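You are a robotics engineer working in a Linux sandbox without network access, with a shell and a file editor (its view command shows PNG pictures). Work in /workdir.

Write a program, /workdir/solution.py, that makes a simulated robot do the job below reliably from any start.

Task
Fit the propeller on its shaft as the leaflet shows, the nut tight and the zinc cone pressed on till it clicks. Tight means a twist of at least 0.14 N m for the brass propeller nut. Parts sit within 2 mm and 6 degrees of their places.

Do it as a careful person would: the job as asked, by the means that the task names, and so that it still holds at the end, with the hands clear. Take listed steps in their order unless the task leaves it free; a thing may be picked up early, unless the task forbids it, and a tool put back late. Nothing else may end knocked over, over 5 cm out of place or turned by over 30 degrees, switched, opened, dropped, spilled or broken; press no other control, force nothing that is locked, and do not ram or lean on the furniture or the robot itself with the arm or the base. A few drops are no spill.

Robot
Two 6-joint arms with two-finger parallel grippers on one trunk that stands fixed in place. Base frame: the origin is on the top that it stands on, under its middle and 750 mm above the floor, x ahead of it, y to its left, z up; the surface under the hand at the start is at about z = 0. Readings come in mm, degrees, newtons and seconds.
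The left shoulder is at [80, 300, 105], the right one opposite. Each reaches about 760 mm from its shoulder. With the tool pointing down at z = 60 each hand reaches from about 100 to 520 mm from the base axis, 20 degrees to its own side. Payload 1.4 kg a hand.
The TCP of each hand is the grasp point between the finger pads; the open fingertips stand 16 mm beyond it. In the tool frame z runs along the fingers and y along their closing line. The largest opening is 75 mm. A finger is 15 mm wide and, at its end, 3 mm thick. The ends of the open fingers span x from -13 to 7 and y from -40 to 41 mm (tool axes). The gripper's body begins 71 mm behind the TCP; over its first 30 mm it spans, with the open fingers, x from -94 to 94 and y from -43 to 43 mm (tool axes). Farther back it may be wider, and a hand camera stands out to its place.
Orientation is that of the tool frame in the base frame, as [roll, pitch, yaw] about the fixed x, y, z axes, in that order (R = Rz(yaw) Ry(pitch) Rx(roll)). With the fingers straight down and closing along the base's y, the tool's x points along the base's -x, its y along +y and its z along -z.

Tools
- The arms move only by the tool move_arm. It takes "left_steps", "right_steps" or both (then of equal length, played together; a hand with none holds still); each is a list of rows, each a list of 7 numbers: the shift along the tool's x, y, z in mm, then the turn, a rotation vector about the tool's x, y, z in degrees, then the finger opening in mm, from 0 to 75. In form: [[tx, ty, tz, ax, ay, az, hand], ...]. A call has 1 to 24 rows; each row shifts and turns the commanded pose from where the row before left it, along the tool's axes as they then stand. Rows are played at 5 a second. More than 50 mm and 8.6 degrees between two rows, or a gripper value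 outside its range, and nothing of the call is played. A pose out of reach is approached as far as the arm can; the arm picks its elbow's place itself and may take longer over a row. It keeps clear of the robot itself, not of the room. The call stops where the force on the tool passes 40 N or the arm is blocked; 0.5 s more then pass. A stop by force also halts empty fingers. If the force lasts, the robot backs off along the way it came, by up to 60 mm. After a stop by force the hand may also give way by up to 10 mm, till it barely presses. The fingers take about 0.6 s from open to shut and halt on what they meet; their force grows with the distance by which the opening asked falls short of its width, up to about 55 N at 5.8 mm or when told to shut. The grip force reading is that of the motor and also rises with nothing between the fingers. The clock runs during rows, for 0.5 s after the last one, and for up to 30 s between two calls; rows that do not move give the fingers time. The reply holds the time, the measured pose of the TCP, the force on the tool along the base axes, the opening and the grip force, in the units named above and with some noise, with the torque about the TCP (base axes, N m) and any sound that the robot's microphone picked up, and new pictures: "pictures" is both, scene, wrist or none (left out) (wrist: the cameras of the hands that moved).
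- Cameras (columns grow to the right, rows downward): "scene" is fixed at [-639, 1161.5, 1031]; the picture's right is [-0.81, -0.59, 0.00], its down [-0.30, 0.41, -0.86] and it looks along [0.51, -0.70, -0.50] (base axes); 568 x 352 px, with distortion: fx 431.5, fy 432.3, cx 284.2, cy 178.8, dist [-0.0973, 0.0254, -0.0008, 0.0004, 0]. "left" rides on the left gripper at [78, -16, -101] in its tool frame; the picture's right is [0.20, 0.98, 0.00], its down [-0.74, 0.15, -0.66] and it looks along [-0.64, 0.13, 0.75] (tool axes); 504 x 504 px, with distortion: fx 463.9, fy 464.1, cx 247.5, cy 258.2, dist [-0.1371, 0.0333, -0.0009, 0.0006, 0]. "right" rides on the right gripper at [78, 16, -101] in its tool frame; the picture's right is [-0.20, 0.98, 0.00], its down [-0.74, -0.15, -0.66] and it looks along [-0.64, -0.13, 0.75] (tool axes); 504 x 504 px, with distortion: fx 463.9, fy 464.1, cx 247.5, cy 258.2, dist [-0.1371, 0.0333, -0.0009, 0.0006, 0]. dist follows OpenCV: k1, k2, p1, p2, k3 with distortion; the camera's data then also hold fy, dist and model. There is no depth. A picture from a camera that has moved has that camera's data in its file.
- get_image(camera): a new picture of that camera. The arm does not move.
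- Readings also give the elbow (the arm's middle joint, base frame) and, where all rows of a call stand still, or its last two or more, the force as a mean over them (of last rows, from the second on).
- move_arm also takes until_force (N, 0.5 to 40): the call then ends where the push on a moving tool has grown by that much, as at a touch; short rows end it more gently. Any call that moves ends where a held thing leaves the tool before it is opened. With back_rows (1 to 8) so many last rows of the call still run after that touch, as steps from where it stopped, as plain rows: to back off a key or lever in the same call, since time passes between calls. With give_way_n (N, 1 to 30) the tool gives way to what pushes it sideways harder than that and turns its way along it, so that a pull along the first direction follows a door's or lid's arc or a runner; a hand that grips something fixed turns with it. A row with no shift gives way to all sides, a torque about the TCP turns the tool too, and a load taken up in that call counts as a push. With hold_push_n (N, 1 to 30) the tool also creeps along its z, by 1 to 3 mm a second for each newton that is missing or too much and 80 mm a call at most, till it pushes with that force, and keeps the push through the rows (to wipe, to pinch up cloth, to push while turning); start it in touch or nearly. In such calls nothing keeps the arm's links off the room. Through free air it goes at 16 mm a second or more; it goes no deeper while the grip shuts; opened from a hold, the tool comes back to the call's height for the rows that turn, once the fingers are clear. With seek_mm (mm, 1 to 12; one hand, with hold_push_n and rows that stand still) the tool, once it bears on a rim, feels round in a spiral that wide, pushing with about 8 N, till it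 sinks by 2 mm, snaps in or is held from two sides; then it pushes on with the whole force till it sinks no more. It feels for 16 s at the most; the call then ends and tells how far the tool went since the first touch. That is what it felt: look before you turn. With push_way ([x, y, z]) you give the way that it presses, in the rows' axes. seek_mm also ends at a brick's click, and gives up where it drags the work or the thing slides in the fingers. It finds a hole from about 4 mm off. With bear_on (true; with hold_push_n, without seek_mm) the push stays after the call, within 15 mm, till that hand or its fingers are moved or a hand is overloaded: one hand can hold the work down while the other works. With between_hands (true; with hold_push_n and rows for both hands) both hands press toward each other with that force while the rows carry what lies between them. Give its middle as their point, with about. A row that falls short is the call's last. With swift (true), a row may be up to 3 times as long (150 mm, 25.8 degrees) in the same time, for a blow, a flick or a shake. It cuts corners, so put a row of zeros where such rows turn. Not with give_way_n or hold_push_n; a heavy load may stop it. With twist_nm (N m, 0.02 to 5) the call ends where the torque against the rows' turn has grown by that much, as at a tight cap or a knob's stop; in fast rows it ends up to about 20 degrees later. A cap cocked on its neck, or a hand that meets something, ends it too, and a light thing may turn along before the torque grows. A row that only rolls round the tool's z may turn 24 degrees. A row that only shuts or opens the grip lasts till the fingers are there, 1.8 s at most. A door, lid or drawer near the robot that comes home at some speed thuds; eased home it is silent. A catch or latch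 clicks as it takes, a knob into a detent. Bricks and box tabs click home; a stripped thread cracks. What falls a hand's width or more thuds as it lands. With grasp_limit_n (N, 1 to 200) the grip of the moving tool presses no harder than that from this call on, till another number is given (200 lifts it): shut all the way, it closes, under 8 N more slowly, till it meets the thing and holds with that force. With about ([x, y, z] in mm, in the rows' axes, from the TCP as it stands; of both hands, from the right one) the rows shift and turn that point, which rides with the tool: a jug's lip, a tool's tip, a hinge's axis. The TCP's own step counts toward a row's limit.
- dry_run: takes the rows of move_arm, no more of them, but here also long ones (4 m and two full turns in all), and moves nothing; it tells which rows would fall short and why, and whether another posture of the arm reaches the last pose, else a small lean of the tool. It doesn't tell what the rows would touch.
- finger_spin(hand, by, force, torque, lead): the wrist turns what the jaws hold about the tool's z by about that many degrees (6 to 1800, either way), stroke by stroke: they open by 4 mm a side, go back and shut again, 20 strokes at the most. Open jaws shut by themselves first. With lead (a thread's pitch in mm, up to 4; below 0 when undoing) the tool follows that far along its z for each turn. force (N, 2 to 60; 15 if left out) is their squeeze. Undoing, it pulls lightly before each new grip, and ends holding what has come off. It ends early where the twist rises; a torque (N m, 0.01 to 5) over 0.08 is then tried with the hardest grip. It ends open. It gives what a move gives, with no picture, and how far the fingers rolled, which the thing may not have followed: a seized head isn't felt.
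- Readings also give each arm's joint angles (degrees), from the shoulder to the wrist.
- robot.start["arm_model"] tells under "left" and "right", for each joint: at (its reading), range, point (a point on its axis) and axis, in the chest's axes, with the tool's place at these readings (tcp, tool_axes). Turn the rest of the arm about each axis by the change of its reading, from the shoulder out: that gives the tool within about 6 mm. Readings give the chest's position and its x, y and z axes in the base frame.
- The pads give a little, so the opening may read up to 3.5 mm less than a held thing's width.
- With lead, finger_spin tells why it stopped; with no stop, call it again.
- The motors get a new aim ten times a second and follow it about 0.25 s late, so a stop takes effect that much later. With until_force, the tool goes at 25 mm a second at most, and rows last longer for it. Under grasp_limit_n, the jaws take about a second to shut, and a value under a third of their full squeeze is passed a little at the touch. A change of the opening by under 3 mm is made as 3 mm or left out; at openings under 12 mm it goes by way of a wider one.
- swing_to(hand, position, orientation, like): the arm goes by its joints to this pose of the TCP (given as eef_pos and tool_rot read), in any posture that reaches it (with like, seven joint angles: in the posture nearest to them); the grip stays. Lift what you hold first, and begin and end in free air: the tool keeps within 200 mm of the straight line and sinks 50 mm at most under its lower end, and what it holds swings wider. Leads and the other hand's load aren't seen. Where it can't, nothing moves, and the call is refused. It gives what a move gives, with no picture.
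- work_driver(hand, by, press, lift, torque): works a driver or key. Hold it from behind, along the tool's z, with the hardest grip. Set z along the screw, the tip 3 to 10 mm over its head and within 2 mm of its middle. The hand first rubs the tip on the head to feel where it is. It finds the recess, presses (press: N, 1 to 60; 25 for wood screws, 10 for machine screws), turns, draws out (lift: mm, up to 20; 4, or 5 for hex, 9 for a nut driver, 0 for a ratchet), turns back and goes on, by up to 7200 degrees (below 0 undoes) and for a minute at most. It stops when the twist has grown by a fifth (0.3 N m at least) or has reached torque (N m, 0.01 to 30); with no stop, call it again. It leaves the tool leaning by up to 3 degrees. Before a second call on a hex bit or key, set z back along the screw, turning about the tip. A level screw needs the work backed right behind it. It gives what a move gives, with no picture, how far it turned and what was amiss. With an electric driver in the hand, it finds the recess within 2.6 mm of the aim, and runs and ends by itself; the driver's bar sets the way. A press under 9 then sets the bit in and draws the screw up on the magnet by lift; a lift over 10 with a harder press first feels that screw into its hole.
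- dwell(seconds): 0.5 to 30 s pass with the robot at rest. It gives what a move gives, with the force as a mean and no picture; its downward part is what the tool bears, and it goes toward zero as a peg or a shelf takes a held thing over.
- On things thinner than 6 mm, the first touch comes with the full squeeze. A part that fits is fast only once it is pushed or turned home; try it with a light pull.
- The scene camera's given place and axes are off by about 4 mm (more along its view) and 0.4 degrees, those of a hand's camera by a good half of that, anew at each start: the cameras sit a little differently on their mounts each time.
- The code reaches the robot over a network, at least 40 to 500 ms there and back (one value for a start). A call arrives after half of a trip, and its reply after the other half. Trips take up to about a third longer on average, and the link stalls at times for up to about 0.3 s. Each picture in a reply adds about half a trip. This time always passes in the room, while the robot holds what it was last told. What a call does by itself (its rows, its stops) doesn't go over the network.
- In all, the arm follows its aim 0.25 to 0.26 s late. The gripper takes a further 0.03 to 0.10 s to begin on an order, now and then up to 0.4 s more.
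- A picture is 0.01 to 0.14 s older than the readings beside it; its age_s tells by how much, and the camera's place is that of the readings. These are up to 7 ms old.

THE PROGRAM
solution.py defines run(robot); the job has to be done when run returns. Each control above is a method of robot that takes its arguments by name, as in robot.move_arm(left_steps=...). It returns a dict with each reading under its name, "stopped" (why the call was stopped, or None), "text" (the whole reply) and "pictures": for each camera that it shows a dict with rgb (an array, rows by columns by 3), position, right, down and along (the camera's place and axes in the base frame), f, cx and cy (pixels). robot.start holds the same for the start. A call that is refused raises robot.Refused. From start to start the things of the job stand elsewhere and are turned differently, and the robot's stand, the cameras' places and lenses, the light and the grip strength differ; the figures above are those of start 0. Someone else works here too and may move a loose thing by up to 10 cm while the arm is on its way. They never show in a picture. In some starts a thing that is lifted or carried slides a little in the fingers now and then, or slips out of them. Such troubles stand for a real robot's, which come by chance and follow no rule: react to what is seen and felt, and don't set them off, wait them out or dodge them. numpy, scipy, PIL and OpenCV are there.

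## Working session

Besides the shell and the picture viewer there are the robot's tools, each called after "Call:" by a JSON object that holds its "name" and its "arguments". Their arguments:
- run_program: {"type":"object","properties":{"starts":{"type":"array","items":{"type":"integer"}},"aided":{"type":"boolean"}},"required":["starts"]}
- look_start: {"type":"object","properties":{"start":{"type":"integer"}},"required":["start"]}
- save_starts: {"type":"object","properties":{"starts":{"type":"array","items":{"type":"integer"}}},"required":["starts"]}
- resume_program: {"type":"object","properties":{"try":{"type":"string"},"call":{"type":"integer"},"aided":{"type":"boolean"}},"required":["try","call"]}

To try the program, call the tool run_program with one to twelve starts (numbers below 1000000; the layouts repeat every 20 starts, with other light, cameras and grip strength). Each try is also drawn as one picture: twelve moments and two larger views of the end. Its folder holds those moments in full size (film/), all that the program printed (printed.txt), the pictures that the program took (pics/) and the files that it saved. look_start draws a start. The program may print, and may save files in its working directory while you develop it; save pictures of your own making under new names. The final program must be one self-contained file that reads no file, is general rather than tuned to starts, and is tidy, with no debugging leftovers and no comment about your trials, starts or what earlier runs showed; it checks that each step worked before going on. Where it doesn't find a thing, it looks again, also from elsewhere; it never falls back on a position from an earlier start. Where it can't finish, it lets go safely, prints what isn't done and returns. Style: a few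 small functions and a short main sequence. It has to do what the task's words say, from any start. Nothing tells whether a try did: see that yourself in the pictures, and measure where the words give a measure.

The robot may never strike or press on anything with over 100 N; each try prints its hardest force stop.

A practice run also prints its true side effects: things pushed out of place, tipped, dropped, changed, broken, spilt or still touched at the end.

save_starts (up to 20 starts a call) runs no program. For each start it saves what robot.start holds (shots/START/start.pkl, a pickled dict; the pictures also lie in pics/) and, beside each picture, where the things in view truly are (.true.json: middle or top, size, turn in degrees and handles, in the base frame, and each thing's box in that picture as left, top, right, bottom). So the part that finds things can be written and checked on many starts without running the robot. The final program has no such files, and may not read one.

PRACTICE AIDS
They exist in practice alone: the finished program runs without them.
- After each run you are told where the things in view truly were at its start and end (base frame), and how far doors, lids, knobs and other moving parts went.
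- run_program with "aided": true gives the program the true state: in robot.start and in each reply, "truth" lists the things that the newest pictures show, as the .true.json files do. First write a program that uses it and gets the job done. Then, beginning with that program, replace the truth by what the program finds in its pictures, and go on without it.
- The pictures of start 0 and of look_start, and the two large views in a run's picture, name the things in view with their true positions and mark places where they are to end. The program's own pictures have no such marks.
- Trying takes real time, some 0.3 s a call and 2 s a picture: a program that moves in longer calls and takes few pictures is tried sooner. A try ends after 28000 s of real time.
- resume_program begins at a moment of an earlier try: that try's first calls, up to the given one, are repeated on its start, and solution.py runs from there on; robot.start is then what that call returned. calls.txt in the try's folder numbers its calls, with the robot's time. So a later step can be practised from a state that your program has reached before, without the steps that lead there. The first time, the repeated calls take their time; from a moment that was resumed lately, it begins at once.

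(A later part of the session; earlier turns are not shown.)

```bash
cd /workdir && ls && ls src dev && cat build.sh && wc -l src/*.py && cat src/a_geom.py
```

```text
__pycache__
build.sh
dev
pics
runs
shots
solution.py
src
start0
dev:
core.py
kin.py
l.sh
lg.sh
lib0.py
lib1.py
mk.py
mont.py
offs009.pkl
ov.py
rec.py
see.py
standfits.pkl
state.py
t1.py
t10.py
t2.py
t3.py
t4.py
t5.py
t6.py
t7.py
t8.py
t9.py
u1.py
u10.py
u2.py
u3.py
u4.py
u4r.py
u5.py
u6.py
u7.py
u8.py
u9.py
vis.py
x_a.py
x_all.py
x_cone.py
x_nut.py
x_seek.py
x_survey.py
x_survey2.py

src:
a_geom.py
b_view.py
c_arm.py
d_plan.py
e_find.py
f_parts.py
g_bench.py
h_take.py
i_fit.py
#!/bin/bash
# usage: build.sh extra files
cd /workdir; cat src/[a-y]_*.py "$@" > solution.py; python3 -m py_compile solution.py && wc -l solution.py
  179 src/a_geom.py
  212 src/b_view.py
  140 src/c_arm.py
   86 src/d_plan.py
   69 src/e_find.py
  102 src/f_parts.py
  156 src/g_bench.py
  189 src/h_take.py
  251 src/i_fit.py
 1384 total
"""Fits the propeller: washer, propeller, sleeve, spacer, lock washer, nut and cone, in that order.

Lengths are in mm, angles in degrees; a pose is a 4 x 4 matrix in the base frame.
"""
from functools import cached_property
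from itertools import product

import cv2
import numpy as np
from numpy.linalg import inv, norm
from scipy.optimize import least_squares
from scipy.spatial.transform import Rotation

RANDOM = np.random.default_rng(1)


class Trouble(Exception):
    """A step did not work."""


# ---------------------------------------------------------------- poses

def pose(shift=(0, 0, 0), turn=(0, 0, 0)):
    """Pose (or array of poses) from a shift and a rotation vector."""
    shift, turn = np.broadcast_arrays(np.asarray(shift, float), np.asarray(turn, float))
    T = np.zeros(shift.shape[:-1] + (4, 4))
    R = Rotation.from_rotvec(np.radians(turn).reshape(-1, 3)).as_matrix()
    T[..., :3, :3] = R.reshape(T.shape[:-2] + (3, 3))
    T[..., :3, 3], T[..., 3, 3] = shift, 1
    return T


def spin(axis, angle):
    return pose(turn=np.multiply.outer(angle, np.eye(3)["xyz".index(axis)]))


def up(height):
    return pose(np.multiply.outer(height, [0, 0, 1]))


def parts_of(T):
    """Shift and rotation vector of a pose, as six numbers."""
    turn = Rotation.from_matrix(T[..., :3, :3].reshape(-1, 3, 3)).as_rotvec(degrees=True)
    return np.concatenate([T[..., :3, 3], turn.reshape(T.shape[:-2] + (3,))], -1)


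def apply(T, points):
    return np.asarray(points, float) @ np.swapaxes(T[..., :3, :3], -1, -2) + T[..., None, :3, 3]


def unit(v):
    return v / (norm(v, axis=-1, keepdims=True) + 1e-12)


def tilt_of(T):
    return np.degrees(np.arccos(np.clip(T[..., 2, 2], -1, 1)))


def yaw_of(T):
    """The turn about z, going by the y axis."""
    return np.degrees(np.arctan2(-T[..., 0, 1], T[..., 1, 1]))


def grid(*axes):
    return np.stack(np.meshgrid(*axes, indexing="ij"), -1).reshape(-1, len(axes)).astype(float)


def along(corners, step):
    """Points about `step` apart on a broken line, and the line's direction at each."""
    corners = np.asarray(corners, float)
    legs = np.diff(corners, axis=0)
    ends = np.r_[0, np.cumsum(norm(legs, axis=1))]
    count = max(1, round(ends[-1] / step))
    s = (np.arange(count) + .5) * ends[-1] / count
    leg = np.searchsorted(ends, s) - 1
    return corners[leg] + unit(legs)[leg] * (s - ends[leg])[:, None], unit(legs)[leg]


# ---------------------------------------------------------------- shapes

class Body:
    """A round or many-sided solid (or hole) about z, given by (height, radius) pairs and placed by `at`."""

    def __init__(self, profile, sides=0, hole=False, at=np.eye(4), longer=0, step=1.5, drawn=True):
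        profile = np.array(profile, float)
        self.z, self.r = profile.T
        self.sides, self.hole, self.at, self.longer, self.step, self.drawn = sides, hole, at, longer, step, drawn
        self.back = None if np.allclose(at, np.eye(4)) else inv(at)
        self.wall, self.wall_way = along(profile, .2)
        sharp = np.r_[True, np.abs(np.diff(np.arctan2(np.diff(self.r), np.diff(self.z)))) > .45, True]
        lines = [self.loop(z, r) for z, r in profile[sharp] if r > 2]
        if sides:
            lines += list(np.stack([self.loop(z, r)[1:] for z, r in profile], 1))
        self.creases = [along(line, step) for line in lines]

    def moved(self, T, drawn=True):
        return Body(np.c_[self.z, self.r], self.sides, self.hole, T @ self.at, self.longer, self.step, self.drawn and drawn)

    def loop(self, z, r):
        count = self.sides or 72
        a = (np.arange(count + 1) + .5) * 2 * np.pi / count
        r = r / np.cos(np.pi / count)
        return apply(self.at, np.c_[r * np.cos(a), r * np.sin(a) + self.longer * np.sign(np.sin(a)), 0 * a + z])

    def surface(self, step, inset=0):
        return np.vstack([along(self.loop(z, max(r - inset, .1)), step)[0]
                          for z, r in self.wall[np.linspace(0, len(self.wall) - 1, 2 + int(len(self.wall) / 5 / step), dtype=int)]])

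    def gap(self, points):
        """About how far the points lie outside; below zero inside."""
        points = points if self.back is None else apply(self.back, points)
        x, y, z = np.abs(points[..., 0]), np.abs(points[..., 1]), points[..., 2]
        if self.sides == 4:
            r = np.maximum(x, y - self.longer)
        else:
            r = np.maximum(x, .5 * x + .866 * y) if self.sides else np.sqrt(x * x + y * y)
        return np.maximum(r - np.interp(z, self.z, self.r), np.maximum(self.z[0] - z, z - self.z[-1]))

    def edges(self, eye):
        """Points and directions of the creases and of the outline as seen from `eye`."""
        if self.sides or self.hole:
            return self.creases
        (z, r), (dz, dr), e = self.wall.T, self.wall_way.T, apply(inv(self.at), [eye])[0]
        c = (r + dr / dz * (e[2] - z)) / np.hypot(e[0], e[1])
        z, r, dz, dr, c = (v[np.abs(c) < 1] for v in (z, r, dz, dr, c))
        found = list(self.creases)
        for side in (1, -1):
            a = np.arctan2(e[1], e[0]) + side * np.arccos(c)
            points = np.c_[r * np.cos(a), r * np.sin(a), z]
            ways = unit(np.cross(np.c_[dz * np.cos(a), dz * np.sin(a), -dr], e - points))
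            length = np.cumsum(norm(np.diff(points, axis=0, prepend=points[:1]), axis=1))
            kept = np.diff(np.round(length / self.step), prepend=0) > 0
            found.append((apply(self.at, points[kept]), ways[kept] @ self.at[:3, :3].T))
        return found


def gap_to(model, points):
    gap = np.inf
    for body in model:
        gap = np.maximum(gap, -body.gap(points)) if body.hole else np.minimum(gap, body.gap(points))
    return gap


def outline(model, eye):
    """The edges of a model that can be seen from `eye`, a point in the model's frame."""
    points, ways = (np.vstack(v) for v in zip(*[edge for body in model if body.drawn for edge in body.edges(eye)]))
    sight = points[:, None] + unit(eye - points)[:, None] * np.geomspace(.7, np.ptp(points), 36)[:, None]
    seen = gap_to(model, sight).min(1) > -.2
    return points[seen], ways[seen]


def rod(radius, low, high, sides=0, **options):
    return Body([(low, radius), (high, radius)], sides, **options)


def disc(radius, low, high):
    """A disc whose rims are a little rounded."""
    return Body([(low + .2, radius - .3), (low + 1.1, radius), (high - 1.1, radius), (high - .2, radius - .3)])


def ring(outer, height, inner, chamfer):
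    bore = [(0, inner + chamfer), (chamfer, inner), (height - chamfer, inner), (height, inner + chamfer)]
    return [disc(outer, 0, height), Body(bore, hole=True)]


SHAFT = Body([(47.6, 8), (124, 8), (126.2, 5.9), (158.6, 5.9), (160, 4.8)])
STAND = [rod(80, 0, 12.1, 4, longer=-10, step=4), Body([(12.1, 40.7), (18.1, 40.7), (21.9, 33.3), (43.4, 28.6)], step=2.5),
         rod(12.4, 43.4, 47.6), SHAFT,
         *[rod(8.8, 12.1, 13.2, at=pose(at), step=3) for at in grid([-63.2, 63.2], [-53, 53], [0])]]
BOARD = [rod(130, 0, 9, 4, longer=-10, step=4)]
PEGS = [rod(radius, 9, height, at=pose([x, y, 0])) for x, y, radius, height in
        ((70, 70, 6, 17), (70, -70, 6, 17), (-30, 70, 10, 22))]
LEAFLET = [rod(141, -3, 0, 4, longer=69, step=6, at=pose([-48, 0, 132.5], [0, -70, 0]))]
DOME = np.sin(np.radians(np.arange(0, 90, 1.5)))
CONE = [Body([(0, 16), *zip(10 + 22 * DOME, 16 * (1 - DOME ** 2) ** .65)]), Body([(0, 7.5), (1.3, 6.2), (18, 6.2)], hole=True)]
NUT = [rod(12.5, 0, 12, 6), rod(6.2, 0, 12, hole=True)]
SLEEVE = [rod(11.55, 0, 45, 4), disc(20, 45, 53), rod(8.5, 0, 45, 4, hole=True), rod(8.5, 44.9, 53, hole=True)]
PROPELLER = [rod(27.6, 10, 56), rod(12.4, 10, 56, 4, hole=True),
             *[rod(38, -1, 1, at=spin("z", a) @ pose([60, 0, 24], [24, 11, 0]), drawn=False) for a in (37, 157, 277)]]
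```

```bash
cd /workdir && cat src/b_view.py src/c_arm.py src/d_plan.py
```

```text
# ---------------------------------------------------------------- pictures

# Sections of a finger in the tool frame: z, least x, greatest x, inner and outer y beyond half the opening.
FINGER = np.array([[16, -4.9, 6, 0, 2.76], [2.6, -17, 6, 0, 5.16], [-10.9, -29.5, 6, .86, 7.57],
                   [-19.5, -37.2, 6, 1.38, 11], [-47, -62, 6, 3.1, 22.6], [-60, -72, 6, 3.5, 24]])
MOUNTS = {1: pose([78, -16, -100], [-34.35, -27.96, 74.7]), -1: pose([78, 16, -100], [-29.53, -36.25, 96.82])}
BLIND_ROW = 430
# Colours as log(red / green) and log(blue / green).
COLOURS = {"table": [(-.21, .05)], "wood": [(.195, -.37), (.1, -.29), (.27, -.52)],
           "blue": [(-.22, .19), (-.38, .28), (-.11, .16)], "grey": [(-.06, .02), (.02, -.08)],
           "brass": [(.24, -.75), (.07, -.55), (.4, -1.3)], "orange": [(.5, -.38), (.72, -.7), (.85, -1.2)]}


def chroma(rgb):
    logs = np.log(cv2.GaussianBlur(rgb, (0, 0), 1).astype(np.float32) + 6)
    return logs[..., [0, 2]] - logs[..., 1:2]


def colour_cast(rgb):
    """How far a camera's colours are off, going by the table and the boards."""
    offsets = np.vstack([chroma(rgb)[:300:3, ::3].reshape(-1, 2) - COLOURS[name][0] for name in ("table", "wood")])
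    casts = grid(*2 * [np.arange(-.15, .151, .01)])
    return max(casts, key=lambda cast: np.exp(-((offsets - cast) ** 2).sum(1) / .03 ** 2).sum())


def finger_corners(opening):
    """Corners by finger, section and corner."""
    z, far, near, inner, outer = FINGER.T
    corners = np.stack([np.c_[x, y + opening / 2, z] for x, y in
                        ((far, inner), (near, inner), (near, outer), (far, outer))], 1)
    return np.stack([corners, corners * [1, -1, 1]])


def finger_edges(opening, step, sections=len(FINGER)):
    lines = []
    for finger in finger_corners(opening)[:, :sections]:
        lines += [*np.swapaxes(finger, 0, 1), finger[0, [0, 1, 2, 3, 0]]]
    return [np.vstack(v) for v in zip(*[along(line, step) for line in lines])]


class View:
    """A picture from a hand's camera."""

    def __init__(self, picture, arm=None):
        self.rgb, self.arm = picture["rgb"], arm
        self.K = np.array([[picture["f"], 0, picture["cx"]], [0, picture["fy"], picture["cy"]], [0, 0, 1]])
        self.dist = np.array(picture["dist"], float)
        smooth = cv2.GaussianBlur(np.sqrt(self.rgb.astype(np.float32) + 8) * 16, (0, 0), .8)
        self.slopes = [cv2.Sobel(smooth, -1, dx, 1 - dx, scale=1 / 8) for dx in (1, 0)]
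        self.free = np.zeros(self.rgb.shape[:2], np.uint8)
        self.free[3:BLIND_ROW, 3:-3] = 1
        self.camera = np.eye(4)
        if arm:
            self.q = arm.now()
            self.place()
            hue = chroma(self.rgb) - arm.cast.astype(np.float32)
            self.colours = np.argmin([np.min([(hue[..., 0] - r) ** 2 + (hue[..., 1] - b) ** 2 for r, b in shades], 0)
                                      for shades in COLOURS.values()], 0).astype(np.uint8)
            fingers = self.finger_mask(float(arm.read("gripper_width")), arm.hand(self.q))
            self.free &= 1 - cv2.dilate(fingers, np.ones((7, 7)))

    def place(self):
        """Takes up the arm's latest calibration."""
        self.camera = inv(self.arm.hand(self.q) @ self.arm.mount)
        return self.camera

    def mask(self, colour):
        return (self.colours == list(COLOURS).index(colour)).astype(np.float32)

    def eye(self):
        return inv(self.camera)[:3, 3]

    def pixel(self, points):
        p = apply(self.camera, points)
        depth = np.maximum(p[..., 2], 1)
        x, y = p[..., 0] / depth, p[..., 1] / depth
        k1, k2, p1, p2, _ = self.dist
        r2 = np.minimum(x * x + y * y, 1.5)
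        scale = 1 + r2 * (k1 + r2 * k2) + 2 * (p1 * y + p2 * x)
        return np.stack([x * scale + p2 * r2, y * scale + p1 * r2], -1) * np.diag(self.K)[:2] + self.K[:2, 2]

    def ray(self, pixels):
        xy = cv2.undistortPoints(np.array(pixels, float).reshape(-1, 1, 2), self.K, self.dist)[:, 0]
        return unit(np.c_[xy, np.ones(len(xy))] @ self.camera[:3, :3])

    def on_level(self, pixels, height):
        rays = self.ray(pixels)
        return self.eye() + rays * (height - self.eye()[2]) / np.minimum(rays[:, 2:], -.01)

    def at(self, image, pixels):
        """Values of an image at pixels; zero where the view is blocked."""
        column, row = np.moveaxis(np.clip(np.round(pixels), 0, len(image) - 1).astype(int), -1, 0)
        return image[row, column] * self.free[row, column]

    def hull(self, points):
        return cv2.fillConvexPoly(np.zeros_like(self.free), cv2.convexHull(np.int32(self.pixel(points))), 1)

    def hide(self, points):
        """Leaves out what lies behind these points."""
        self.free &= 1 - cv2.dilate(self.hull(points), np.ones((5, 5)))

    def finger_mask(self, opening, hand):
        mask = np.zeros_like(self.free)
        for finger in finger_corners(opening):
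            for section in range(len(finger) - 1):
                cuts = np.linspace(finger[section], finger[section + 1], 4)
                for k in range(3):
                    pixels = self.pixel(apply(hand, cuts[k:k + 2].reshape(-1, 3)))
                    cv2.fillConvexPoly(mask, cv2.convexHull(np.int32(pixels * 16)), 1, 8, 4)
        return mask

    def edge(self, pixels, normals):
        """Contrast across the given normals."""
        where = pixels.astype(np.float32)
        gx, gy = (cv2.remap(g, where, None, cv2.INTER_CUBIC) for g in self.slopes)
        nx, ny = normals[..., :1], normals[..., 1:]
        contrast = norm(gx * nx + gy * ny, axis=-1) - norm(gx * ny - gy * nx, axis=-1)
        return np.maximum(contrast, 0) * self.at(self.free, pixels)

    @cached_property
    def contrasts(self):
        """How clear an edge there is at or beside each pixel, for eight directions."""
        (gx, gy), angles = self.slopes, np.arange(8) * np.pi / 8
        across = np.array([norm(gx * np.float32(np.cos(a)) + gy * np.float32(np.sin(a)), axis=-1) for a in angles])
        across = np.maximum(across - np.roll(across, 4, 0), 0) * self.free
        return np.array([cv2.dilate(np.uint8(255 * g / (g + 6)), np.ones((2, 2))) for g in across])

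    def trace(self, T, points, ways):
        """Pixels of edge points, and the edges' normals in the picture."""
        pixels = self.pixel(apply(T, points))
        way = unit(self.pixel(apply(T, points + .2 * ways)) - pixels)
        return pixels, way[:, ::-1] * [-1, 1]

    def nearest_edges(self, pixels, normals, reach):
        """Distance along each normal to a nearby edge in the picture, and how clear that edge is."""
        offsets = np.arange(-reach - .5, reach + .6, .5)
        g = self.edge(pixels[:, None] + offsets[:, None] * normals[:, None], normals[:, None])
        mid = g[:, 1:-1]
        merit = (mid >= g[:, :-2]) * (mid > g[:, 2:]) * mid / (mid + 6) * np.exp(-(offsets[1:-1] / reach) ** 2)
        i, j = np.arange(len(g)), merit.argmax(1)
        a, b, c = g[i, j], g[i, j + 1], g[i, j + 2]
        distance = offsets[j + 1] + np.clip(.25 * (a - c) / np.minimum(a - 2 * b + c, -1e-6), -.5, .5)
        return distance, (merit[i, j] > 0) * b * b / (b * b + 16)

    def outline(self, model, T):
        points, ways = outline(model, apply(inv(T), [self.eye()])[0])
        free = self.at(self.free, self.pixel(apply(T, points))) > 0
        return points[free], ways[free]


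def pull(view, edges, T, reach):
    """For each edge point: how it moves across its edge with the pose, how far off it lies, and how clear that is."""
    pixels, normals = view.trace(T, *edges)
    moved = view.pixel(apply(T, edges[0] + .05 * np.eye(3)[:, None]))
    slope = ((moved - pixels) * normals).sum(-1).T / .05
    return np.c_[slope, np.radians(np.cross(edges[0], slope))], *view.nearest_edges(pixels, normals, reach)


def align(edges, T, prior, sigma, reaches, axes=np.eye(4)):
    """Draws edges, given by view, onto those of the pictures.

    `sigma` is how far they may leave `prior`, along and about `axes`.
    Gives the pose, the share of the edges that match, and the information matrix.
    """
    scaled = np.kron(np.eye(2), axes[:3, :3].T @ T[:3, :3]) / np.array(sigma, float)[:, None]
    weight = scaled.T @ scaled
    views = [view for view in edges if len(edges[view][0]) >= 12]
    if not views:
        return T, 0., weight
    for reach in reaches:
        J, distance, clear = map(np.concatenate, zip(*[pull(view, edges[view], T, reach) for view in views]))
        back, step = parts_of(inv(T) @ prior), np.zeros(6)
        for scale in (1, .5, .25, .2):
            w = clear / (1 + ((distance - J @ step) / max(.5, reach * scale)) ** 2) ** 2
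            info = J.T @ (J * w[:, None]) + weight
            step = np.linalg.solve(info, J.T @ (w * distance) + weight @ back)
        T = T @ pose(step[:3], step[3:])
    return T, float(np.mean(clear * np.exp(-(distance - J @ step) ** 2))), info


def fit(views, model, T, sigma, reaches=((6, 4, 3), (3, 2, 2)), axes=np.eye(4)):
    prior = T
    for stage in reaches:
        T, score, info = align({view: view.outline(model, T) for view in views}, T, prior, sigma, stage, axes)
    return T, score, info


def snap(view, model, T, radius):
    """Shifts a model across the picture, by up to `radius` mm, to where its edges match best."""
    pixels, normals = view.trace(T, *view.outline(model, T))
    if len(pixels) < 12:
        return T, 0.
    middle, distance = pixels.mean(0), norm(T[:3, 3] - view.eye())
    shifts = grid(*2 * [np.arange(-10, 11) * radius * view.K[0, 0] / distance / 10])
    column, row = np.clip(np.round(pixels + shifts[:, None]), 0, len(view.rgb) - 1).astype(int).T
    way = np.round(np.arctan2(normals[:, 1], normals[:, 0]) * 8 / np.pi).astype(int) % 8
    scores = view.contrasts[way[:, None], row, column].sum(0) / len(pixels) / 255
    rays = view.ray([middle, middle + shifts[scores.argmax()]])
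    return pose(distance * (rays[1] - rays[0])) @ T, scores.max()


def find_mount(picture, sign):
    """The camera's pose on the hand, from where the open fingers show."""
    view, hand = View(picture), inv(MOUNTS[sign])
    points, ways = finger_edges(OPEN, 1.2, sections=4)
    for reaches in ((16, 12, 8), (5, 3, 2, 2)):
        mask, (pixels, normals) = view.finger_mask(OPEN, hand), view.trace(hand, points, ways)
        rim = view.at(mask, pixels + 1.5 * normals) != view.at(mask, pixels - 1.5 * normals)
        hand = align({view: (points[rim], ways[rim])}, hand, inv(MOUNTS[sign]), (4, 4, 4, .2, .2, .2), reaches)[0]
    return inv(hand)


# ---------------------------------------------------------------- the arms

UPPER_ARM, FOREARM, WRIST = 264, 252.2, 74
SHOULDER, ELBOW_BEND = (20, 105), 13.75
WRIST_TO_TCP = pose([44, 0, 166.3])
TCP_TO_PADS = pose([2.7, 0, -3.8])
LOWEST, HIGHEST = np.array([[-140, -80, 25, -85, -80, -113], [140, 112, 168, 85, 80, 113]])
JOINT_SPREAD = np.array([1.7, .8, .8, 1.7, 1.7, 2.2])
OPEN, PINCH = 75, np.array([.5, 0, 12])


def tool(place, yaw=0, pitch=0):
    """A hand at `place`, its fingers raised by `pitch` from straight down toward the direction `yaw`."""
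    return pose(place) @ spin("z", yaw) @ spin("y", 180 - np.asarray(pitch))


def joints_of(T, base):
    """Joint angles for poses of the TCP; NaN where the arm is too short."""
    wrist = (T @ inv(WRIST_TO_TCP))[..., :3, 3] - base
    swing = np.arctan2(wrist[..., 1], wrist[..., 0])
    R = spin("z", -np.degrees(swing)) @ T
    slope = np.arctan2(R[..., 0, 2], R[..., 2, 2]) % (2 * np.pi)
    out = np.hypot(wrist[..., 0], wrist[..., 1]) - SHOULDER[0] - WRIST * np.sin(slope)
    high = wrist[..., 2] - SHOULDER[1] - WRIST * np.cos(slope)
    cos = (out ** 2 + high ** 2 - UPPER_ARM ** 2 - FOREARM ** 2) / (2 * UPPER_ARM * FOREARM)
    bend = np.arccos(np.where(np.abs(cos) <= 1, cos, np.nan))
    lean = np.arctan2(out, high) - np.arctan2(FOREARM * np.sin(bend), UPPER_ARM + FOREARM * np.cos(bend))
    bend = bend + np.radians(ELBOW_BEND)
    side, roll = -np.arcsin(np.clip(R[..., 1, 2], -1, 1)), np.arctan2(R[..., 1, 0], R[..., 1, 1])
    return np.degrees(np.stack([swing, lean, bend, slope - lean - bend, side, roll], -1))


def links_of(q, base):
    """Frames of the elbow, the forearm's end and the TCP for joint angles."""
    q = np.moveaxis(q, -1, 0)
    shoulder = pose(base) @ spin("z", q[0]) @ pose([SHOULDER[0], 0, SHOULDER[1]])
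    elbow = shoulder @ spin("y", q[1]) @ up(UPPER_ARM)
    end = elbow @ spin("y", q[2] - ELBOW_BEND) @ up(FOREARM)
    wrist = end @ spin("y", q[3] + ELBOW_BEND) @ up(WRIST)
    return elbow, end, wrist @ spin("x", q[4]) @ spin("z", q[5]) @ WRIST_TO_TCP


def rows_through(poses, opening):
    return [[*map(float, row), float(opening)] for row in parts_of(inv(poses[:-1]) @ poses[1:])]


class Arm:
    """One arm. Its poses are those of the real fingers: the readings, corrected by the joints' offsets."""

    def __init__(self, robot, side):
        self.robot, self.side, self.reply = robot, side, robot.start
        self.sign = 1 if side == "left" else -1
        self.base = np.array([60, 300 * self.sign, 0.])
        self.offsets, self.opening = np.zeros(6), OPEN
        self.mount = find_mount(robot.start["pictures"][side], self.sign)
        self.cast = colour_cast(robot.start["pictures"][side]["rgb"])

    def read(self, name):
        return np.array(self.reply[f"{self.side}_{name}"], float)

    def reading(self):
        turn = Rotation.from_euler("xyz", self.read("tool_rot"), degrees=True)
        return pose(self.read("eef_pos"), turn.as_rotvec(degrees=True))

    def joints(self, T):
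        return joints_of(T @ inv(TCP_TO_PADS), self.base) - self.offsets

    def hand(self, q):
        return links_of(q + self.offsets, self.base)[2] @ TCP_TO_PADS

    def now(self):
        return joints_of(self.reading(), self.base)

    def pose(self):
        return self.hand(self.now())

    def spare(self, T):
        """Degrees left to the nearest joint limit; below zero out of reach."""
        q = self.joints(T)
        return np.nan_to_num(np.minimum(q - LOWEST, HIGHEST - q).min(-1), nan=-99)

    def bearing(self, point):
        return np.degrees(np.arctan2(*(point - self.base)[1::-1]))

    def holding(self):
        return self.opening == 0 and self.read("gripper_width") > 10

    def play(self, rows, **options):
        """Plays rows. False if they end at a force or twist that was asked for; any other stop is trouble."""
        for first in range(0, len(rows), 24):
            self.reply = self.robot.move_arm(**{self.side + "_steps": rows[first:first + 24]}, **options)
            if self.reply["stopped"]:
                if "asked" not in self.reply["stopped"]:
                    raise Trouble(self.reply["stopped"])
                return False
        return True

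    def follow(self, path, speed=35, **options):
        """Moves along joint angles, `speed` mm a row at most."""
        path = np.vstack([self.now(), path])
        if np.isnan(path).any():
            raise Trouble("a move is out of reach")
        steps = parts_of(inv(self.hand(path[:-1])) @ self.hand(path[1:]))
        length = np.r_[0, np.cumsum(np.maximum(norm(steps[:, :3], axis=1) / speed, norm(steps[:, 3:], axis=1) / 7))]
        at = np.linspace(0, length[-1], int(length[-1]) + 2)
        path = np.stack([np.interp(at, length, q) for q in path.T], 1)
        return self.play(rows_through(links_of(path, self.base)[2], self.opening), **options)

    def slide(self, T, speed=20, **options):
        """Moves the fingers in a straight line."""
        here = self.pose()
        way = parts_of(inv(here) @ T) * np.linspace(0, 1, 9)[1:, None]
        return self.follow(self.joints(here @ pose(way[:, :3], way[:, 3:])), speed, **options)

    def sink(self, depth, speed, force):
        """Goes straight down, or until the push has grown by `force`."""
        return self.slide(up(-depth) @ self.pose(), speed, until_force=force)

    def approach(self, T):
        """Comes down to a pose exactly. Each try ends the same way, so that the joints' friction acts alike."""
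        goal = self.joints(T)
        back = self.joints(up(4) @ T) - goal
        back += np.sign(back) * np.maximum([.3, 0, 0, .8, .8, .8] - np.abs(back), 0)
        self.slide(up(4) @ T)
        for _ in range(4):
            path = np.array([self.now(), goal + back, goal + back, goal + back / 2, goal])
            self.play(rows_through(links_of(path, self.base)[2], self.opening))
            if norm(apply(self.pose(), [PINCH]) - apply(T, [PINCH])) < .4:
                return

    def fingers(self, opening):
        self.opening = opening
        self.play([[0, 0, 0, 0, 0, 0, float(opening)]])
        return float(self.read("gripper_width"))

    def look(self):
        self.play([[0, 0, 0, 0, 0, 0, float(self.opening)]], pictures="wrist")
        return View(self.reply["pictures"][self.side], self)


# ---------------------------------------------------------------- keeping clear

class Thing:
    """Something on the bench: how it looks, the room it takes, and its pose once that is known."""

    def __init__(self, name, model, colour=None, solid=None, T=None, margin=0):
        self.name, self.model, self.colour, self.T, self.margin = name, model, colour, T, margin
        self.solid = [body for body in solid or model if not body.hole]
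        self.skin = np.vstack([body.surface(max(5, body.r.max() / 4)) for body in self.solid])


def hand_balls(arm, opening):
    """Centres and radii of balls that fill the hand, in the tool frame."""
    corners = finger_corners(opening)
    cuts = np.concatenate([corners, (corners[:, 1:] + corners[:, :-1]) / 2], 1)
    groups = [(np.linspace(cuts[:, :, [0, 3]], cuts[:, :, [1, 2]], 4).reshape(-1, 3), 0),
              (grid(np.linspace(-92, 8, 7), np.linspace(-56, 56, 8), [-73]), 5),
              (grid([-78, -44, -10], [-42, 0, 42], [-90]), 18),
              (grid([-44], [0], [-120, -145]), 36), (grid([-44], [0], [-170]), 52),
              (apply(arm.mount, grid([-19, 0, 19], [-19, 0, 19], [-21, -2])), 7),
              (np.linspace(arm.mount[:3, 3] - [0, 0, 20], [-5, 0, -150], 5), 9)]
    return np.vstack([g[0] for g in groups]), np.concatenate([np.full(len(c), r) for c, r in groups])


def clearance(centres, radii, things):
    """Least gap between each set of balls and the things; counted up to 30 mm."""
    radii = np.broadcast_to(radii, centres.shape[:-1])
    bottoms = centres[..., 2] - radii
    gaps = np.full(bottoms.shape, 30.)
    for thing in things:
        if thing.T is not None:
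            low = bottoms < apply(thing.T, thing.skin)[:, 2].max() + 30
            gap = gap_to(thing.solid, apply(inv(thing.T), centres[low])) - radii[low] - thing.margin
            gaps[low] = np.minimum(gaps[low], gap)
    return gaps.min(-1)


def room(arm, q, things, opening=None, load=None):
    """Clearance of the arm at joint angles q; `load` holds points of what it carries."""
    centres, radii = hand_balls(arm, opening or max(arm.opening, arm.read("gripper_width")))
    if load is not None:
        centres, radii = np.vstack([centres, load]), np.r_[radii, np.zeros(len(load))]
    elbow, end, _ = links_of(q, arm.base)
    forearm = np.linspace(elbow[..., :3, 3], end[..., :3, 3], 5, axis=-2)
    return clearance(np.concatenate([apply(arm.hand(q), centres), forearm], -2), np.r_[radii, np.full(5, 42)], things)


def route(arm, goal, things, load=None):
    """A smooth path of joint angles to the goal that keeps clear of things."""
    ends = np.array([arm.now(), arm.joints(goal)])
    straight = np.linspace(*ends, 4)
    length = norm(np.diff(apply(arm.hand(straight), [[0, 0, 0], [80, 0, -100]]), axis=0), axis=-1).sum(0).max()
    t = np.linspace(0, 1, int(length / 16) + 6)[:, None]
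    blend = np.c_[(1 - t) ** 3, 3 * t * (1 - t) ** 2, 3 * t * t * (1 - t), t ** 3]
    first, last = room(arm, ends, things, load=load)
    wanted = np.minimum(np.minimum(first + .15 * length * t, last + .15 * length * (1 - t)), 22)[:, 0] - 2
    best, tries = straight, straight[None]
    for spread in np.geomspace(25, 6, 14):
        lack = np.maximum(wanted - room(arm, blend @ tries, things, load=load), 0)
        k = (lack.max(1) + lack.mean(1) + .02 * norm(tries - straight, axis=(1, 2))).argmin()
        best, worst = tries[k], lack[k].max()
        if worst < 1:
            break
        tries = np.repeat(best[None], 30, 0)
        tries[1:, 1:3] = np.clip(best[1:3] + spread * RANDOM.normal(size=(29, 2, 6)), LOWEST, HIGHEST)
    if worst > 10:
        raise Trouble(f"there is no free way for the {arm.side} hand")
    return blend @ best


def travel(arm, goal, things, load=None):
    arm.follow(route(arm, goal, things, load))


def viewpoints(arm, target, things, distance, yaw=0, pitch=10, load=None):
    """Hand poses that show the target between the fingers, those nearest to the wish first."""
    wishes = grid(np.arange(-105, 106, 15), np.arange(-20, 46, 5), distance * np.array([.85, 1, 1.2, 1.45, 1.8]))
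    hands = tool([0, 0, 0], arm.bearing(target) + wishes[:, 0], wishes[:, 1])
    sight = wishes[:, 2:] * unit(np.array([0, -.12, 1]))
    hands[:, :3, 3] = target - apply(hands @ arm.mount, sight[:, None])[:, 0]
    cost = np.abs(wishes[:, 0] - yaw) / 30 + np.abs(wishes[:, 1] - pitch) / 12 + 6 * np.abs(np.log(wishes[:, 2] / distance))
    hands = hands[np.argsort(cost)]
    hands = hands[arm.spare(hands) > 2][:150]
    return hands[room(arm, arm.joints(hands), things, load=load) > 22]
```

```bash
cd /workdir && cat src/e_find.py src/f_parts.py src/g_bench.py
```

```text
# ---------------------------------------------------------------- finding the large things

WORK_AREA = np.arange(70, 580, 2.), np.arange(-560, 561, 2.)


def spots(view, colour, size, level):
    """Places at the height `level` where a patch of about that size has the colour, the clearest first."""
    points = grid(*WORK_AREA, [level])
    patch = view.at(view.mask(colour), view.pixel(points)).reshape(len(WORK_AREA[0]), -1)
    merit = cv2.GaussianBlur(patch, (0, 0), size / 6) - cv2.GaussianBlur(patch, (0, 0), size / 3)
    peak = ((merit == cv2.dilate(merit, np.ones((int(size / 3),) * 2))) & (merit > .1)).ravel()
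    return points[peak][np.argsort(-merit.ravel()[peak])]


def nudged(T, x):
    """Poses shifted and turned about their own origin, along the base axes."""
    return pose(T[:3, 3] + x[..., :3], x[..., 3:]) @ pose(-T[:3, 3]) @ T


def hunt(views, thing, T, spread):
    """Moves a slab about until it covers its colour in the views and leaves as little of it outside as it can."""
    slab = thing.model[0]
    rims = [along(slab.loop(slab.z[-1], slab.r[0] + out), 22)[0] for out in (-40, -18, -6, 6, 18, 40)]
    points, signs = np.vstack(rims), np.repeat([1, 1, 1, -1, -1, -1], [len(rim) for rim in rims])
    images = [2 * view.mask(thing.colour) - 1 for view in views]
    tries = RANDOM.normal(size=(1500, 6)) * spread
    for _ in range(9):
        placed = apply(nudged(T, tries), points)
        merit = sum(view.at(image + .6, view.pixel(placed)) @ signs for view, image in zip(views, images))
        best = tries[np.argsort(((tries / spread) ** 2).sum(1) - merit)[:30]]
        tries = RANDOM.multivariate_normal(best.mean(0), 1.5 * np.cov(best.T), 300)
    return nudged(T, best.mean(0))


def sight(view, thing, guesses, trust):
    """A measurement of where a thing stands before the camera, with its weights; None if it doesn't show."""
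    fits = [fit([view], thing.model, T, (12, 12, 12, 5, 5, 5), ((14, 10, 8), (6, 4, 3), (3, 2, 2))) for T in guesses]
    T, score, info = max(fits, key=lambda f: f[1], default=(None, 0, None))
    if score > .53:
        spread = inv(info) / trust + np.diag([.6, .6, .6, .15, .15, .15]) ** 2
        return view, thing, view.camera @ T, inv(np.linalg.cholesky(spread))


def sight_stand(view, stand):
    """Works in a picture whose pose is still some degrees off."""
    guesses = [hunt([view], stand, pose(spot - [0, 0, 12], [0, 0, yaw]), (30, 30, 15, 3, 3, 20))
               for spot in spots(view, stand.colour, 220, 12)[:1] for yaw in range(0, 180, 30)]
    return sight(view, stand, guesses + ([] if stand.T is None else [stand.T]), .25)


def calibrate(arms, sights):
    """Fits the joints' offsets, and the places of the things that lie flat on the table, to the measurements."""
    firsts = {thing: inv(view.camera) @ seen for view, thing, seen, _ in sights[::-1]}

    def misfit(x):
        for arm, offsets in zip(arms, x[:12].reshape(2, 6)):
            arm.offsets = offsets
        for thing, (px, py, yaw) in zip(firsts, x[12:].reshape(-1, 3)):
            thing.T = pose([px, py, 0], [0, 0, yaw])
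        errors = [arm.offsets / JOINT_SPREAD for arm in arms]
        for view, thing, seen, weights in sights:
            error = inv(seen) @ view.place() @ thing.T
            errors.append(weights @ parts_of(error if error[0, 0] > 0 else error @ spin("z", 180)))
        return np.concatenate(errors)

    start = np.concatenate([arm.offsets for arm in arms] + [parts_of(T)[[0, 1, 5]] for T in firsts.values()])
    misfit(least_squares(misfit, start, loss="soft_l1", max_nfev=15).x)


# ---------------------------------------------------------------- finding the parts

class Part(Thing):
    """A part to be fitted.

    `seat` is the height of its foot on the shaft. It is `width` wide where it is best pinched: at the height `grip`,
    with the fingers raised by `pitch`. It may be found at the `tilts`, and comes to stand if it is let go at a tilt
    under `topples`; `lying` is its tilt on its side. `period` is its symmetry.
    """

    def __init__(self, name, model, colour, seat, width, grip, pitch=30, tilts=(0, 25), topples=30, lying=None,
                 period=0, solid=None):
        super().__init__(name, model, colour, solid, margin=3)
        self.seat, self.width, self.grip, self.pitch = seat, width, grip, pitch
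        self.topples, self.lying, self.period = topples, lying, period
        self.height = max(body.z[-1] for body in model)
        self.opening = min(width + 16, OPEN)
        self.face = np.vstack([body.surface(3, 1) for body in model if not body.hole])
        self.rests = [spin("z", way) @ spin("y", tilt) @ spin("z", yaw) for tilt in tilts
                      for way in (range(0, 360, 30) if tilt % 180 else [0]) for yaw in np.arange(0, period or 1, 22.5)]
        self.lost, self.fitted = True, False

    def lowest(self, T):
        return apply(T, self.skin)[..., 2].min(-1)

    def centre(self, T=None):
        return ((self.T if T is None else T) @ up(self.height / 2))[..., :3, 3]

    def seen_at(self, T):
        """Takes note of its pose; one that is nearly upright is taken as upright."""
        if tilt_of(T) < 9:
            T = pose(self.centre(T)) @ spin("z", yaw_of(T)) @ up(-self.height / 2)
        self.T, self.lost = T, False


def make_parts():
    return [Part("thrust washer", ring(19, 9, 8.7, 1.5), "brass", 50, 38, 8, 40),
            Part("propeller", PROPELLER, "grey", 59, 56, 50, tilts=[0], topples=5, period=360,
                 solid=[rod(28, 0, 56), rod(98, 4, 39)]),
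            Part("sleeve", SLEEVE, "orange", 71, 40, 52.5, 35, (0, 20, 55, 80, 180), topples=10, lying=79, period=90),
            Part("spacer", ring(15, 8, 8.7, 1.2), "grey", 124, 30, 7.5),
            Part("lock washer", ring(16, 2.5, 6.4, .9), "grey", 132, 32, 2.5),
            Part("nut", NUT, "brass", 134.5, 25, 9, tilts=(0, 30), period=60),
            Part("cone", CONE, "grey", 148, 32, 8, tilts=(0, 25, 122), topples=38, lying=122)]


def best_of(scored):
    return max(scored, key=lambda pair: pair[1])


def edge_match(view, model, T):
    """Share of a model's edges that the picture shows, with all directions counting alike."""
    pixels, normals = view.trace(T, *view.outline(model, T))
    if len(pixels) < 12:
        return 0.
    distance, clear = view.nearest_edges(pixels, normals, 2)
    way = (np.arctan2(normals[:, 1], normals[:, 0]) * 6 / np.pi % 6).astype(int) % 6
    shares = np.bincount(way, clear * np.exp(-(distance / 1.2) ** 2), 6) / (np.bincount(way, minlength=6) + 1)
    return shares.mean()


def colour_match(view, part, T):
    """Shares of the part's face and of a band round it that have its colour, and the share of it that is in view."""
    pixels, hull = view.pixel(apply(T, part.face)), view.hull(apply(T, part.face))
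    band = (cv2.dilate(hull, np.ones((21, 21))) - cv2.dilate(hull, np.ones((9, 9)))) & view.free
    mask, shown = view.mask(part.colour), view.at(view.free, pixels).mean()
    return view.at(mask, pixels).mean() / (shown + 1e-6), (mask * band).sum() / (band.sum() + 1), shown


def judge(view, part, T):
    """How well a part lying at this pose explains the picture, from 0 to 1."""
    inside, outside, shown = colour_match(view, part, T)
    colour = np.clip(.5 + inside, 0, 1) * (1 - .6 * outside)
    return edge_match(view, part.model, T) * colour * min(1, shown / .8)


def recognise(view, part, spot):
    """The pose in which the part best fits the patch at `spot`, and its score."""
    pixel, guesses = view.pixel([spot]), []
    for rest in part.rests:
        rest = pose(-apply(rest, part.face).mean(0)) @ rest
        place = view.on_level(pixel, (9 if rest[2, 2] > .99 else 2) - part.lowest(rest))[0]
        guesses.append(snap(view, part.model, pose(place) @ rest, .35 * part.width))
    guesses = guesses[:1] + sorted(guesses[1:], key=lambda guess: -guess[1])[:6]
    fits = [fit([view], part.model, T, (8, 8, 5, 8, 8, 15))[0] for T, _ in guesses]
    aloft = [max(0, part.lowest(T) - 18, -part.lowest(T)) for T in fits]
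    return best_of([(T, judge(view, part, T) * np.exp(-(a / 14) ** 2)) for T, a in zip(fits, aloft)])


def track(view, part, spread=6, least=.35):
    """Finds a part again near where it was; if it isn't there, it counts as lost."""
    fits = [fit([view], part.model, guess, (spread, spread, spread, 5, 5, 8))[0]
            for guess in (part.T, snap(view, part.model, part.T, 2 * spread)[0])]
    T, score = best_of([(T, judge(view, part, T)) for T in fits])
    log('   track', part.name, part.centre(T), 'tilt %.0f score %.2f' % (tilt_of(T), score))  #DEV
    note(view, part.model, T)  #DEV
    part.lost = score < least
    if not part.lost:
        part.seen_at(T)
    return not part.lost


# ---------------------------------------------------------------- the bench

class Bench:
    """The arms, and all that is known about what stands before them."""

    def __init__(self, robot):
        self.robot = robot
        self.arms = self.left, self.right = Arm(robot, "left"), Arm(robot, "right")
        self.stand = Thing("stand", STAND, "blue", margin=1)
        self.leaflet = Thing("leaflet", LEAFLET, "grey", [rod(141, -90, 0, 4, longer=69, at=LEAFLET[0].at)], margin=5)
        self.boards = {arm: Thing("board", BOARD, "wood", BOARD + PEGS) for arm in self.arms}
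        self.table = Thing("table", [rod(1000, -99, 0, 4)], T=pose())
        self.supports = [self.table, *self.boards.values()]
        self.lid = Thing("what loose parts may reach up to", [rod(1000, -99, 55, 4)], T=pose())
        self.parts, self.out = make_parts(), set(self.arms)
        self.robot_parts = [Thing("arm's foot", [rod(50, 0, 150)], T=pose(arm.base)) for arm in self.arms]
        self.robot_parts.append(Thing("trunk", [rod(70, 0, 400)], T=pose()))
        self.other_hand = Thing("other hand", [Body([(-230, 100), (-70, 100), (16, 45)], 4)])
        self.unseen = [Thing("what is not seen yet", [rod(600, 0, 80, 4)], T=pose()),
                       Thing("what is not seen yet", [rod(100, 0, 300, 4, longer=500)], T=pose([560, 0, 0]))]

    def loose(self):
        return [part for part in self.parts if not part.fitted]

    def things(self, arm, but=None):
        """All that an arm has to keep clear of."""
        self.other_hand.T = self.other(arm).pose()
        known = [self.stand, self.leaflet, *self.supports, *self.parts, *self.robot_parts, *self.unseen]
        return [thing for thing in known + [self.other_hand] if thing is not but]

    def on_shaft(self, T, within=8):
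        return norm((T - self.stand.T)[:2, 3]) < within

    def other(self, arm):
        return self.right if arm is self.left else self.left

    def arms_for(self, point):
        """The arms, the nearer one first."""
        return sorted(self.arms, key=lambda arm: norm(point - arm.base))

    def go(self, arm, hand, part=None, hold=None):
        """Brings a hand, and the part that it holds, to a pose, high over what lies about."""
        if self.other(arm) in self.out:
            self.park(self.other(arm))
        self.out.add(arm)
        load = None if part is None else apply(inv(hold), part.skin)
        rise(arm, load)
        travel(arm, hand, self.things(arm, part) + [self.lid], load)

    def park(self, arm):
        rise(arm)
        travel(arm, high_pose(arm, -20), self.things(arm) + [self.lid])
        self.out.discard(arm)

    def view_of(self, arm, target, distance, yaw=0, pitch=10):
        things = [thing for thing in self.things(arm) if thing is not self.other_hand] + [self.lid]
        arm.opening = OPEN
        for hand in viewpoints(arm, np.array(target, float), things, distance, yaw, pitch)[:1]:
            self.go(arm, hand)
        return arm.look()


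def rise(arm, load=None, height=70):
    """Lifts the fingertips, and what they carry, straight up to a height."""
    points = np.vstack([finger_corners(arm.opening)[:, 0].reshape(-1, 3), *([] if load is None else [load])])
    lack = height - apply(arm.pose(), points)[:, 2].min()
    if lack > 3:
        arm.slide(up(lack) @ arm.pose(), 15)


def high_pose(arm, inward, pitch=5):
    """The hand drawn in, high over the table, swung by `inward` toward the middle."""
    yaw = -arm.sign * inward
    return pose(arm.base) @ spin("z", yaw) @ tool([180, 0, 175], 0, pitch)


def measure_stand(bench, arm, sights):
    """Finds the stand and looks at it from several sides, which also shows how far the arm's readings are off."""
    for inward in (55, 30, 75, 10):
        arm.follow([arm.joints(high_pose(arm, inward))])
        first = sight_stand(arm.look(), bench.stand)
        if first:
            break
    else:
        raise Trouble("the shaft stand was not found")
    sights.append(first)
    for distance, yaw, pitch in ((270, 0, 10), (250, 50, 10), (250, -50, 10), (330, 0, 25)):
        calibrate(bench.arms, sights)
        view = bench.view_of(arm, bench.stand.T[:3, 3] + [0, 0, 45], distance, yaw, pitch)
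        sights += filter(None, [sight_stand(view, bench.stand)])
    calibrate(bench.arms, sights)


def measure_board(bench, arm, sights, aims):
    """Finds an arm's board and looks it over; gives the views."""
    travel(arm, high_pose(arm, 0), bench.things(arm))
    board, views = bench.boards[arm], [arm.look()]
    earlier = [s[0] for s in sights if s[0].arm is arm]
    board.T = hunt(views + earlier, board, pose([290, arm.base[1], 0]), (50, 90, 2, .3, .3, 8))
    views += [bench.view_of(arm, board.T[:3, 3] + aim, 300, 0, -5) for aim in aims]
    board.T = hunt(views, board, board.T, (15, 15, 2, .3, .3, 3))
    sights += filter(None, [sight(view, board, [board.T], .04) for view in views])
    return views


def in_reach(bench, spot):
    """Whether a loose part could lie there: not in the leaflet, the stand's boss or the robot."""
    solid = [bench.leaflet, *bench.robot_parts]
    return clearance(spot[None] + [0, 0, 16], 0, solid) > -8 and norm(spot[:2] - bench.stand.T[:2, 3]) > 40


def spot_parts(bench, views, parts):
    """Finds the parts in the views; gives, for each, its likely poses with their scores, the best first."""
    found = []
    for view in views:
        view.place()
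        for part in parts:
            for spot in spots(view, part.colour, 150 if part.name == "propeller" else part.width, 14)[:8]:
                if in_reach(bench, spot):
                    T, score = recognise(view, part, spot)
                    found.append((score * (1.15 - norm(T[:3, 3] - view.eye()) / 1500), part, T))
    found.sort(key=lambda f: -f[0])
    kept = []
    for score, part, T in found:
        if score > .25 and all(norm(part.centre(T) - other.centre(U)) > 22 for _, other, U in kept):
            kept.append((score, part, T))
    return {part: [(T, score) for score, other, T in kept if other is part] for part in parts}


def survey(bench):
    """Finds everything on the bench."""
    sights = []
    for arm in bench.arms:
        arm.slide(high_pose(arm, 0), 35)
    bench.park(bench.right)
    measure_stand(bench, bench.left, sights)
    left_views = measure_board(bench, bench.left, sights, [(20, -110, 0), (20, 0, 0)])
    bench.park(bench.left)
    bench.out.add(bench.right)
    measure_stand(bench, bench.right, sights)
    right_views = measure_board(bench, bench.right, sights, grid([-60, 110], [-100, 0, 100], [0])[[0, 2, 5, 4, 3]])
    calibrate(bench.arms, sights)
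    views = left_views + right_views + [s[0] for s in sights if s[1] is bench.stand]
    for view in views:
        view.place()
    bench.leaflet.T = hunt(views, bench.leaflet, pose([560, 25, 0]), (40, 90, .5, .1, .5, 4))
    propeller = bench.parts[1]
    found = {**spot_parts(bench, left_views, [propeller]),
             **spot_parts(bench, right_views, [part for part in bench.parts if part is not propeller])}
    for part, poses in found.items():
        if poses:
            part.seen_at(poses[0][0])
    bench.unseen = [Thing("what stands beside the boards", [rod(600, 0, 120, 4)], T=pose([300, board.T[1, 3] + 950 * arm.sign, 0]))
                    for arm, board in bench.boards.items()]
```

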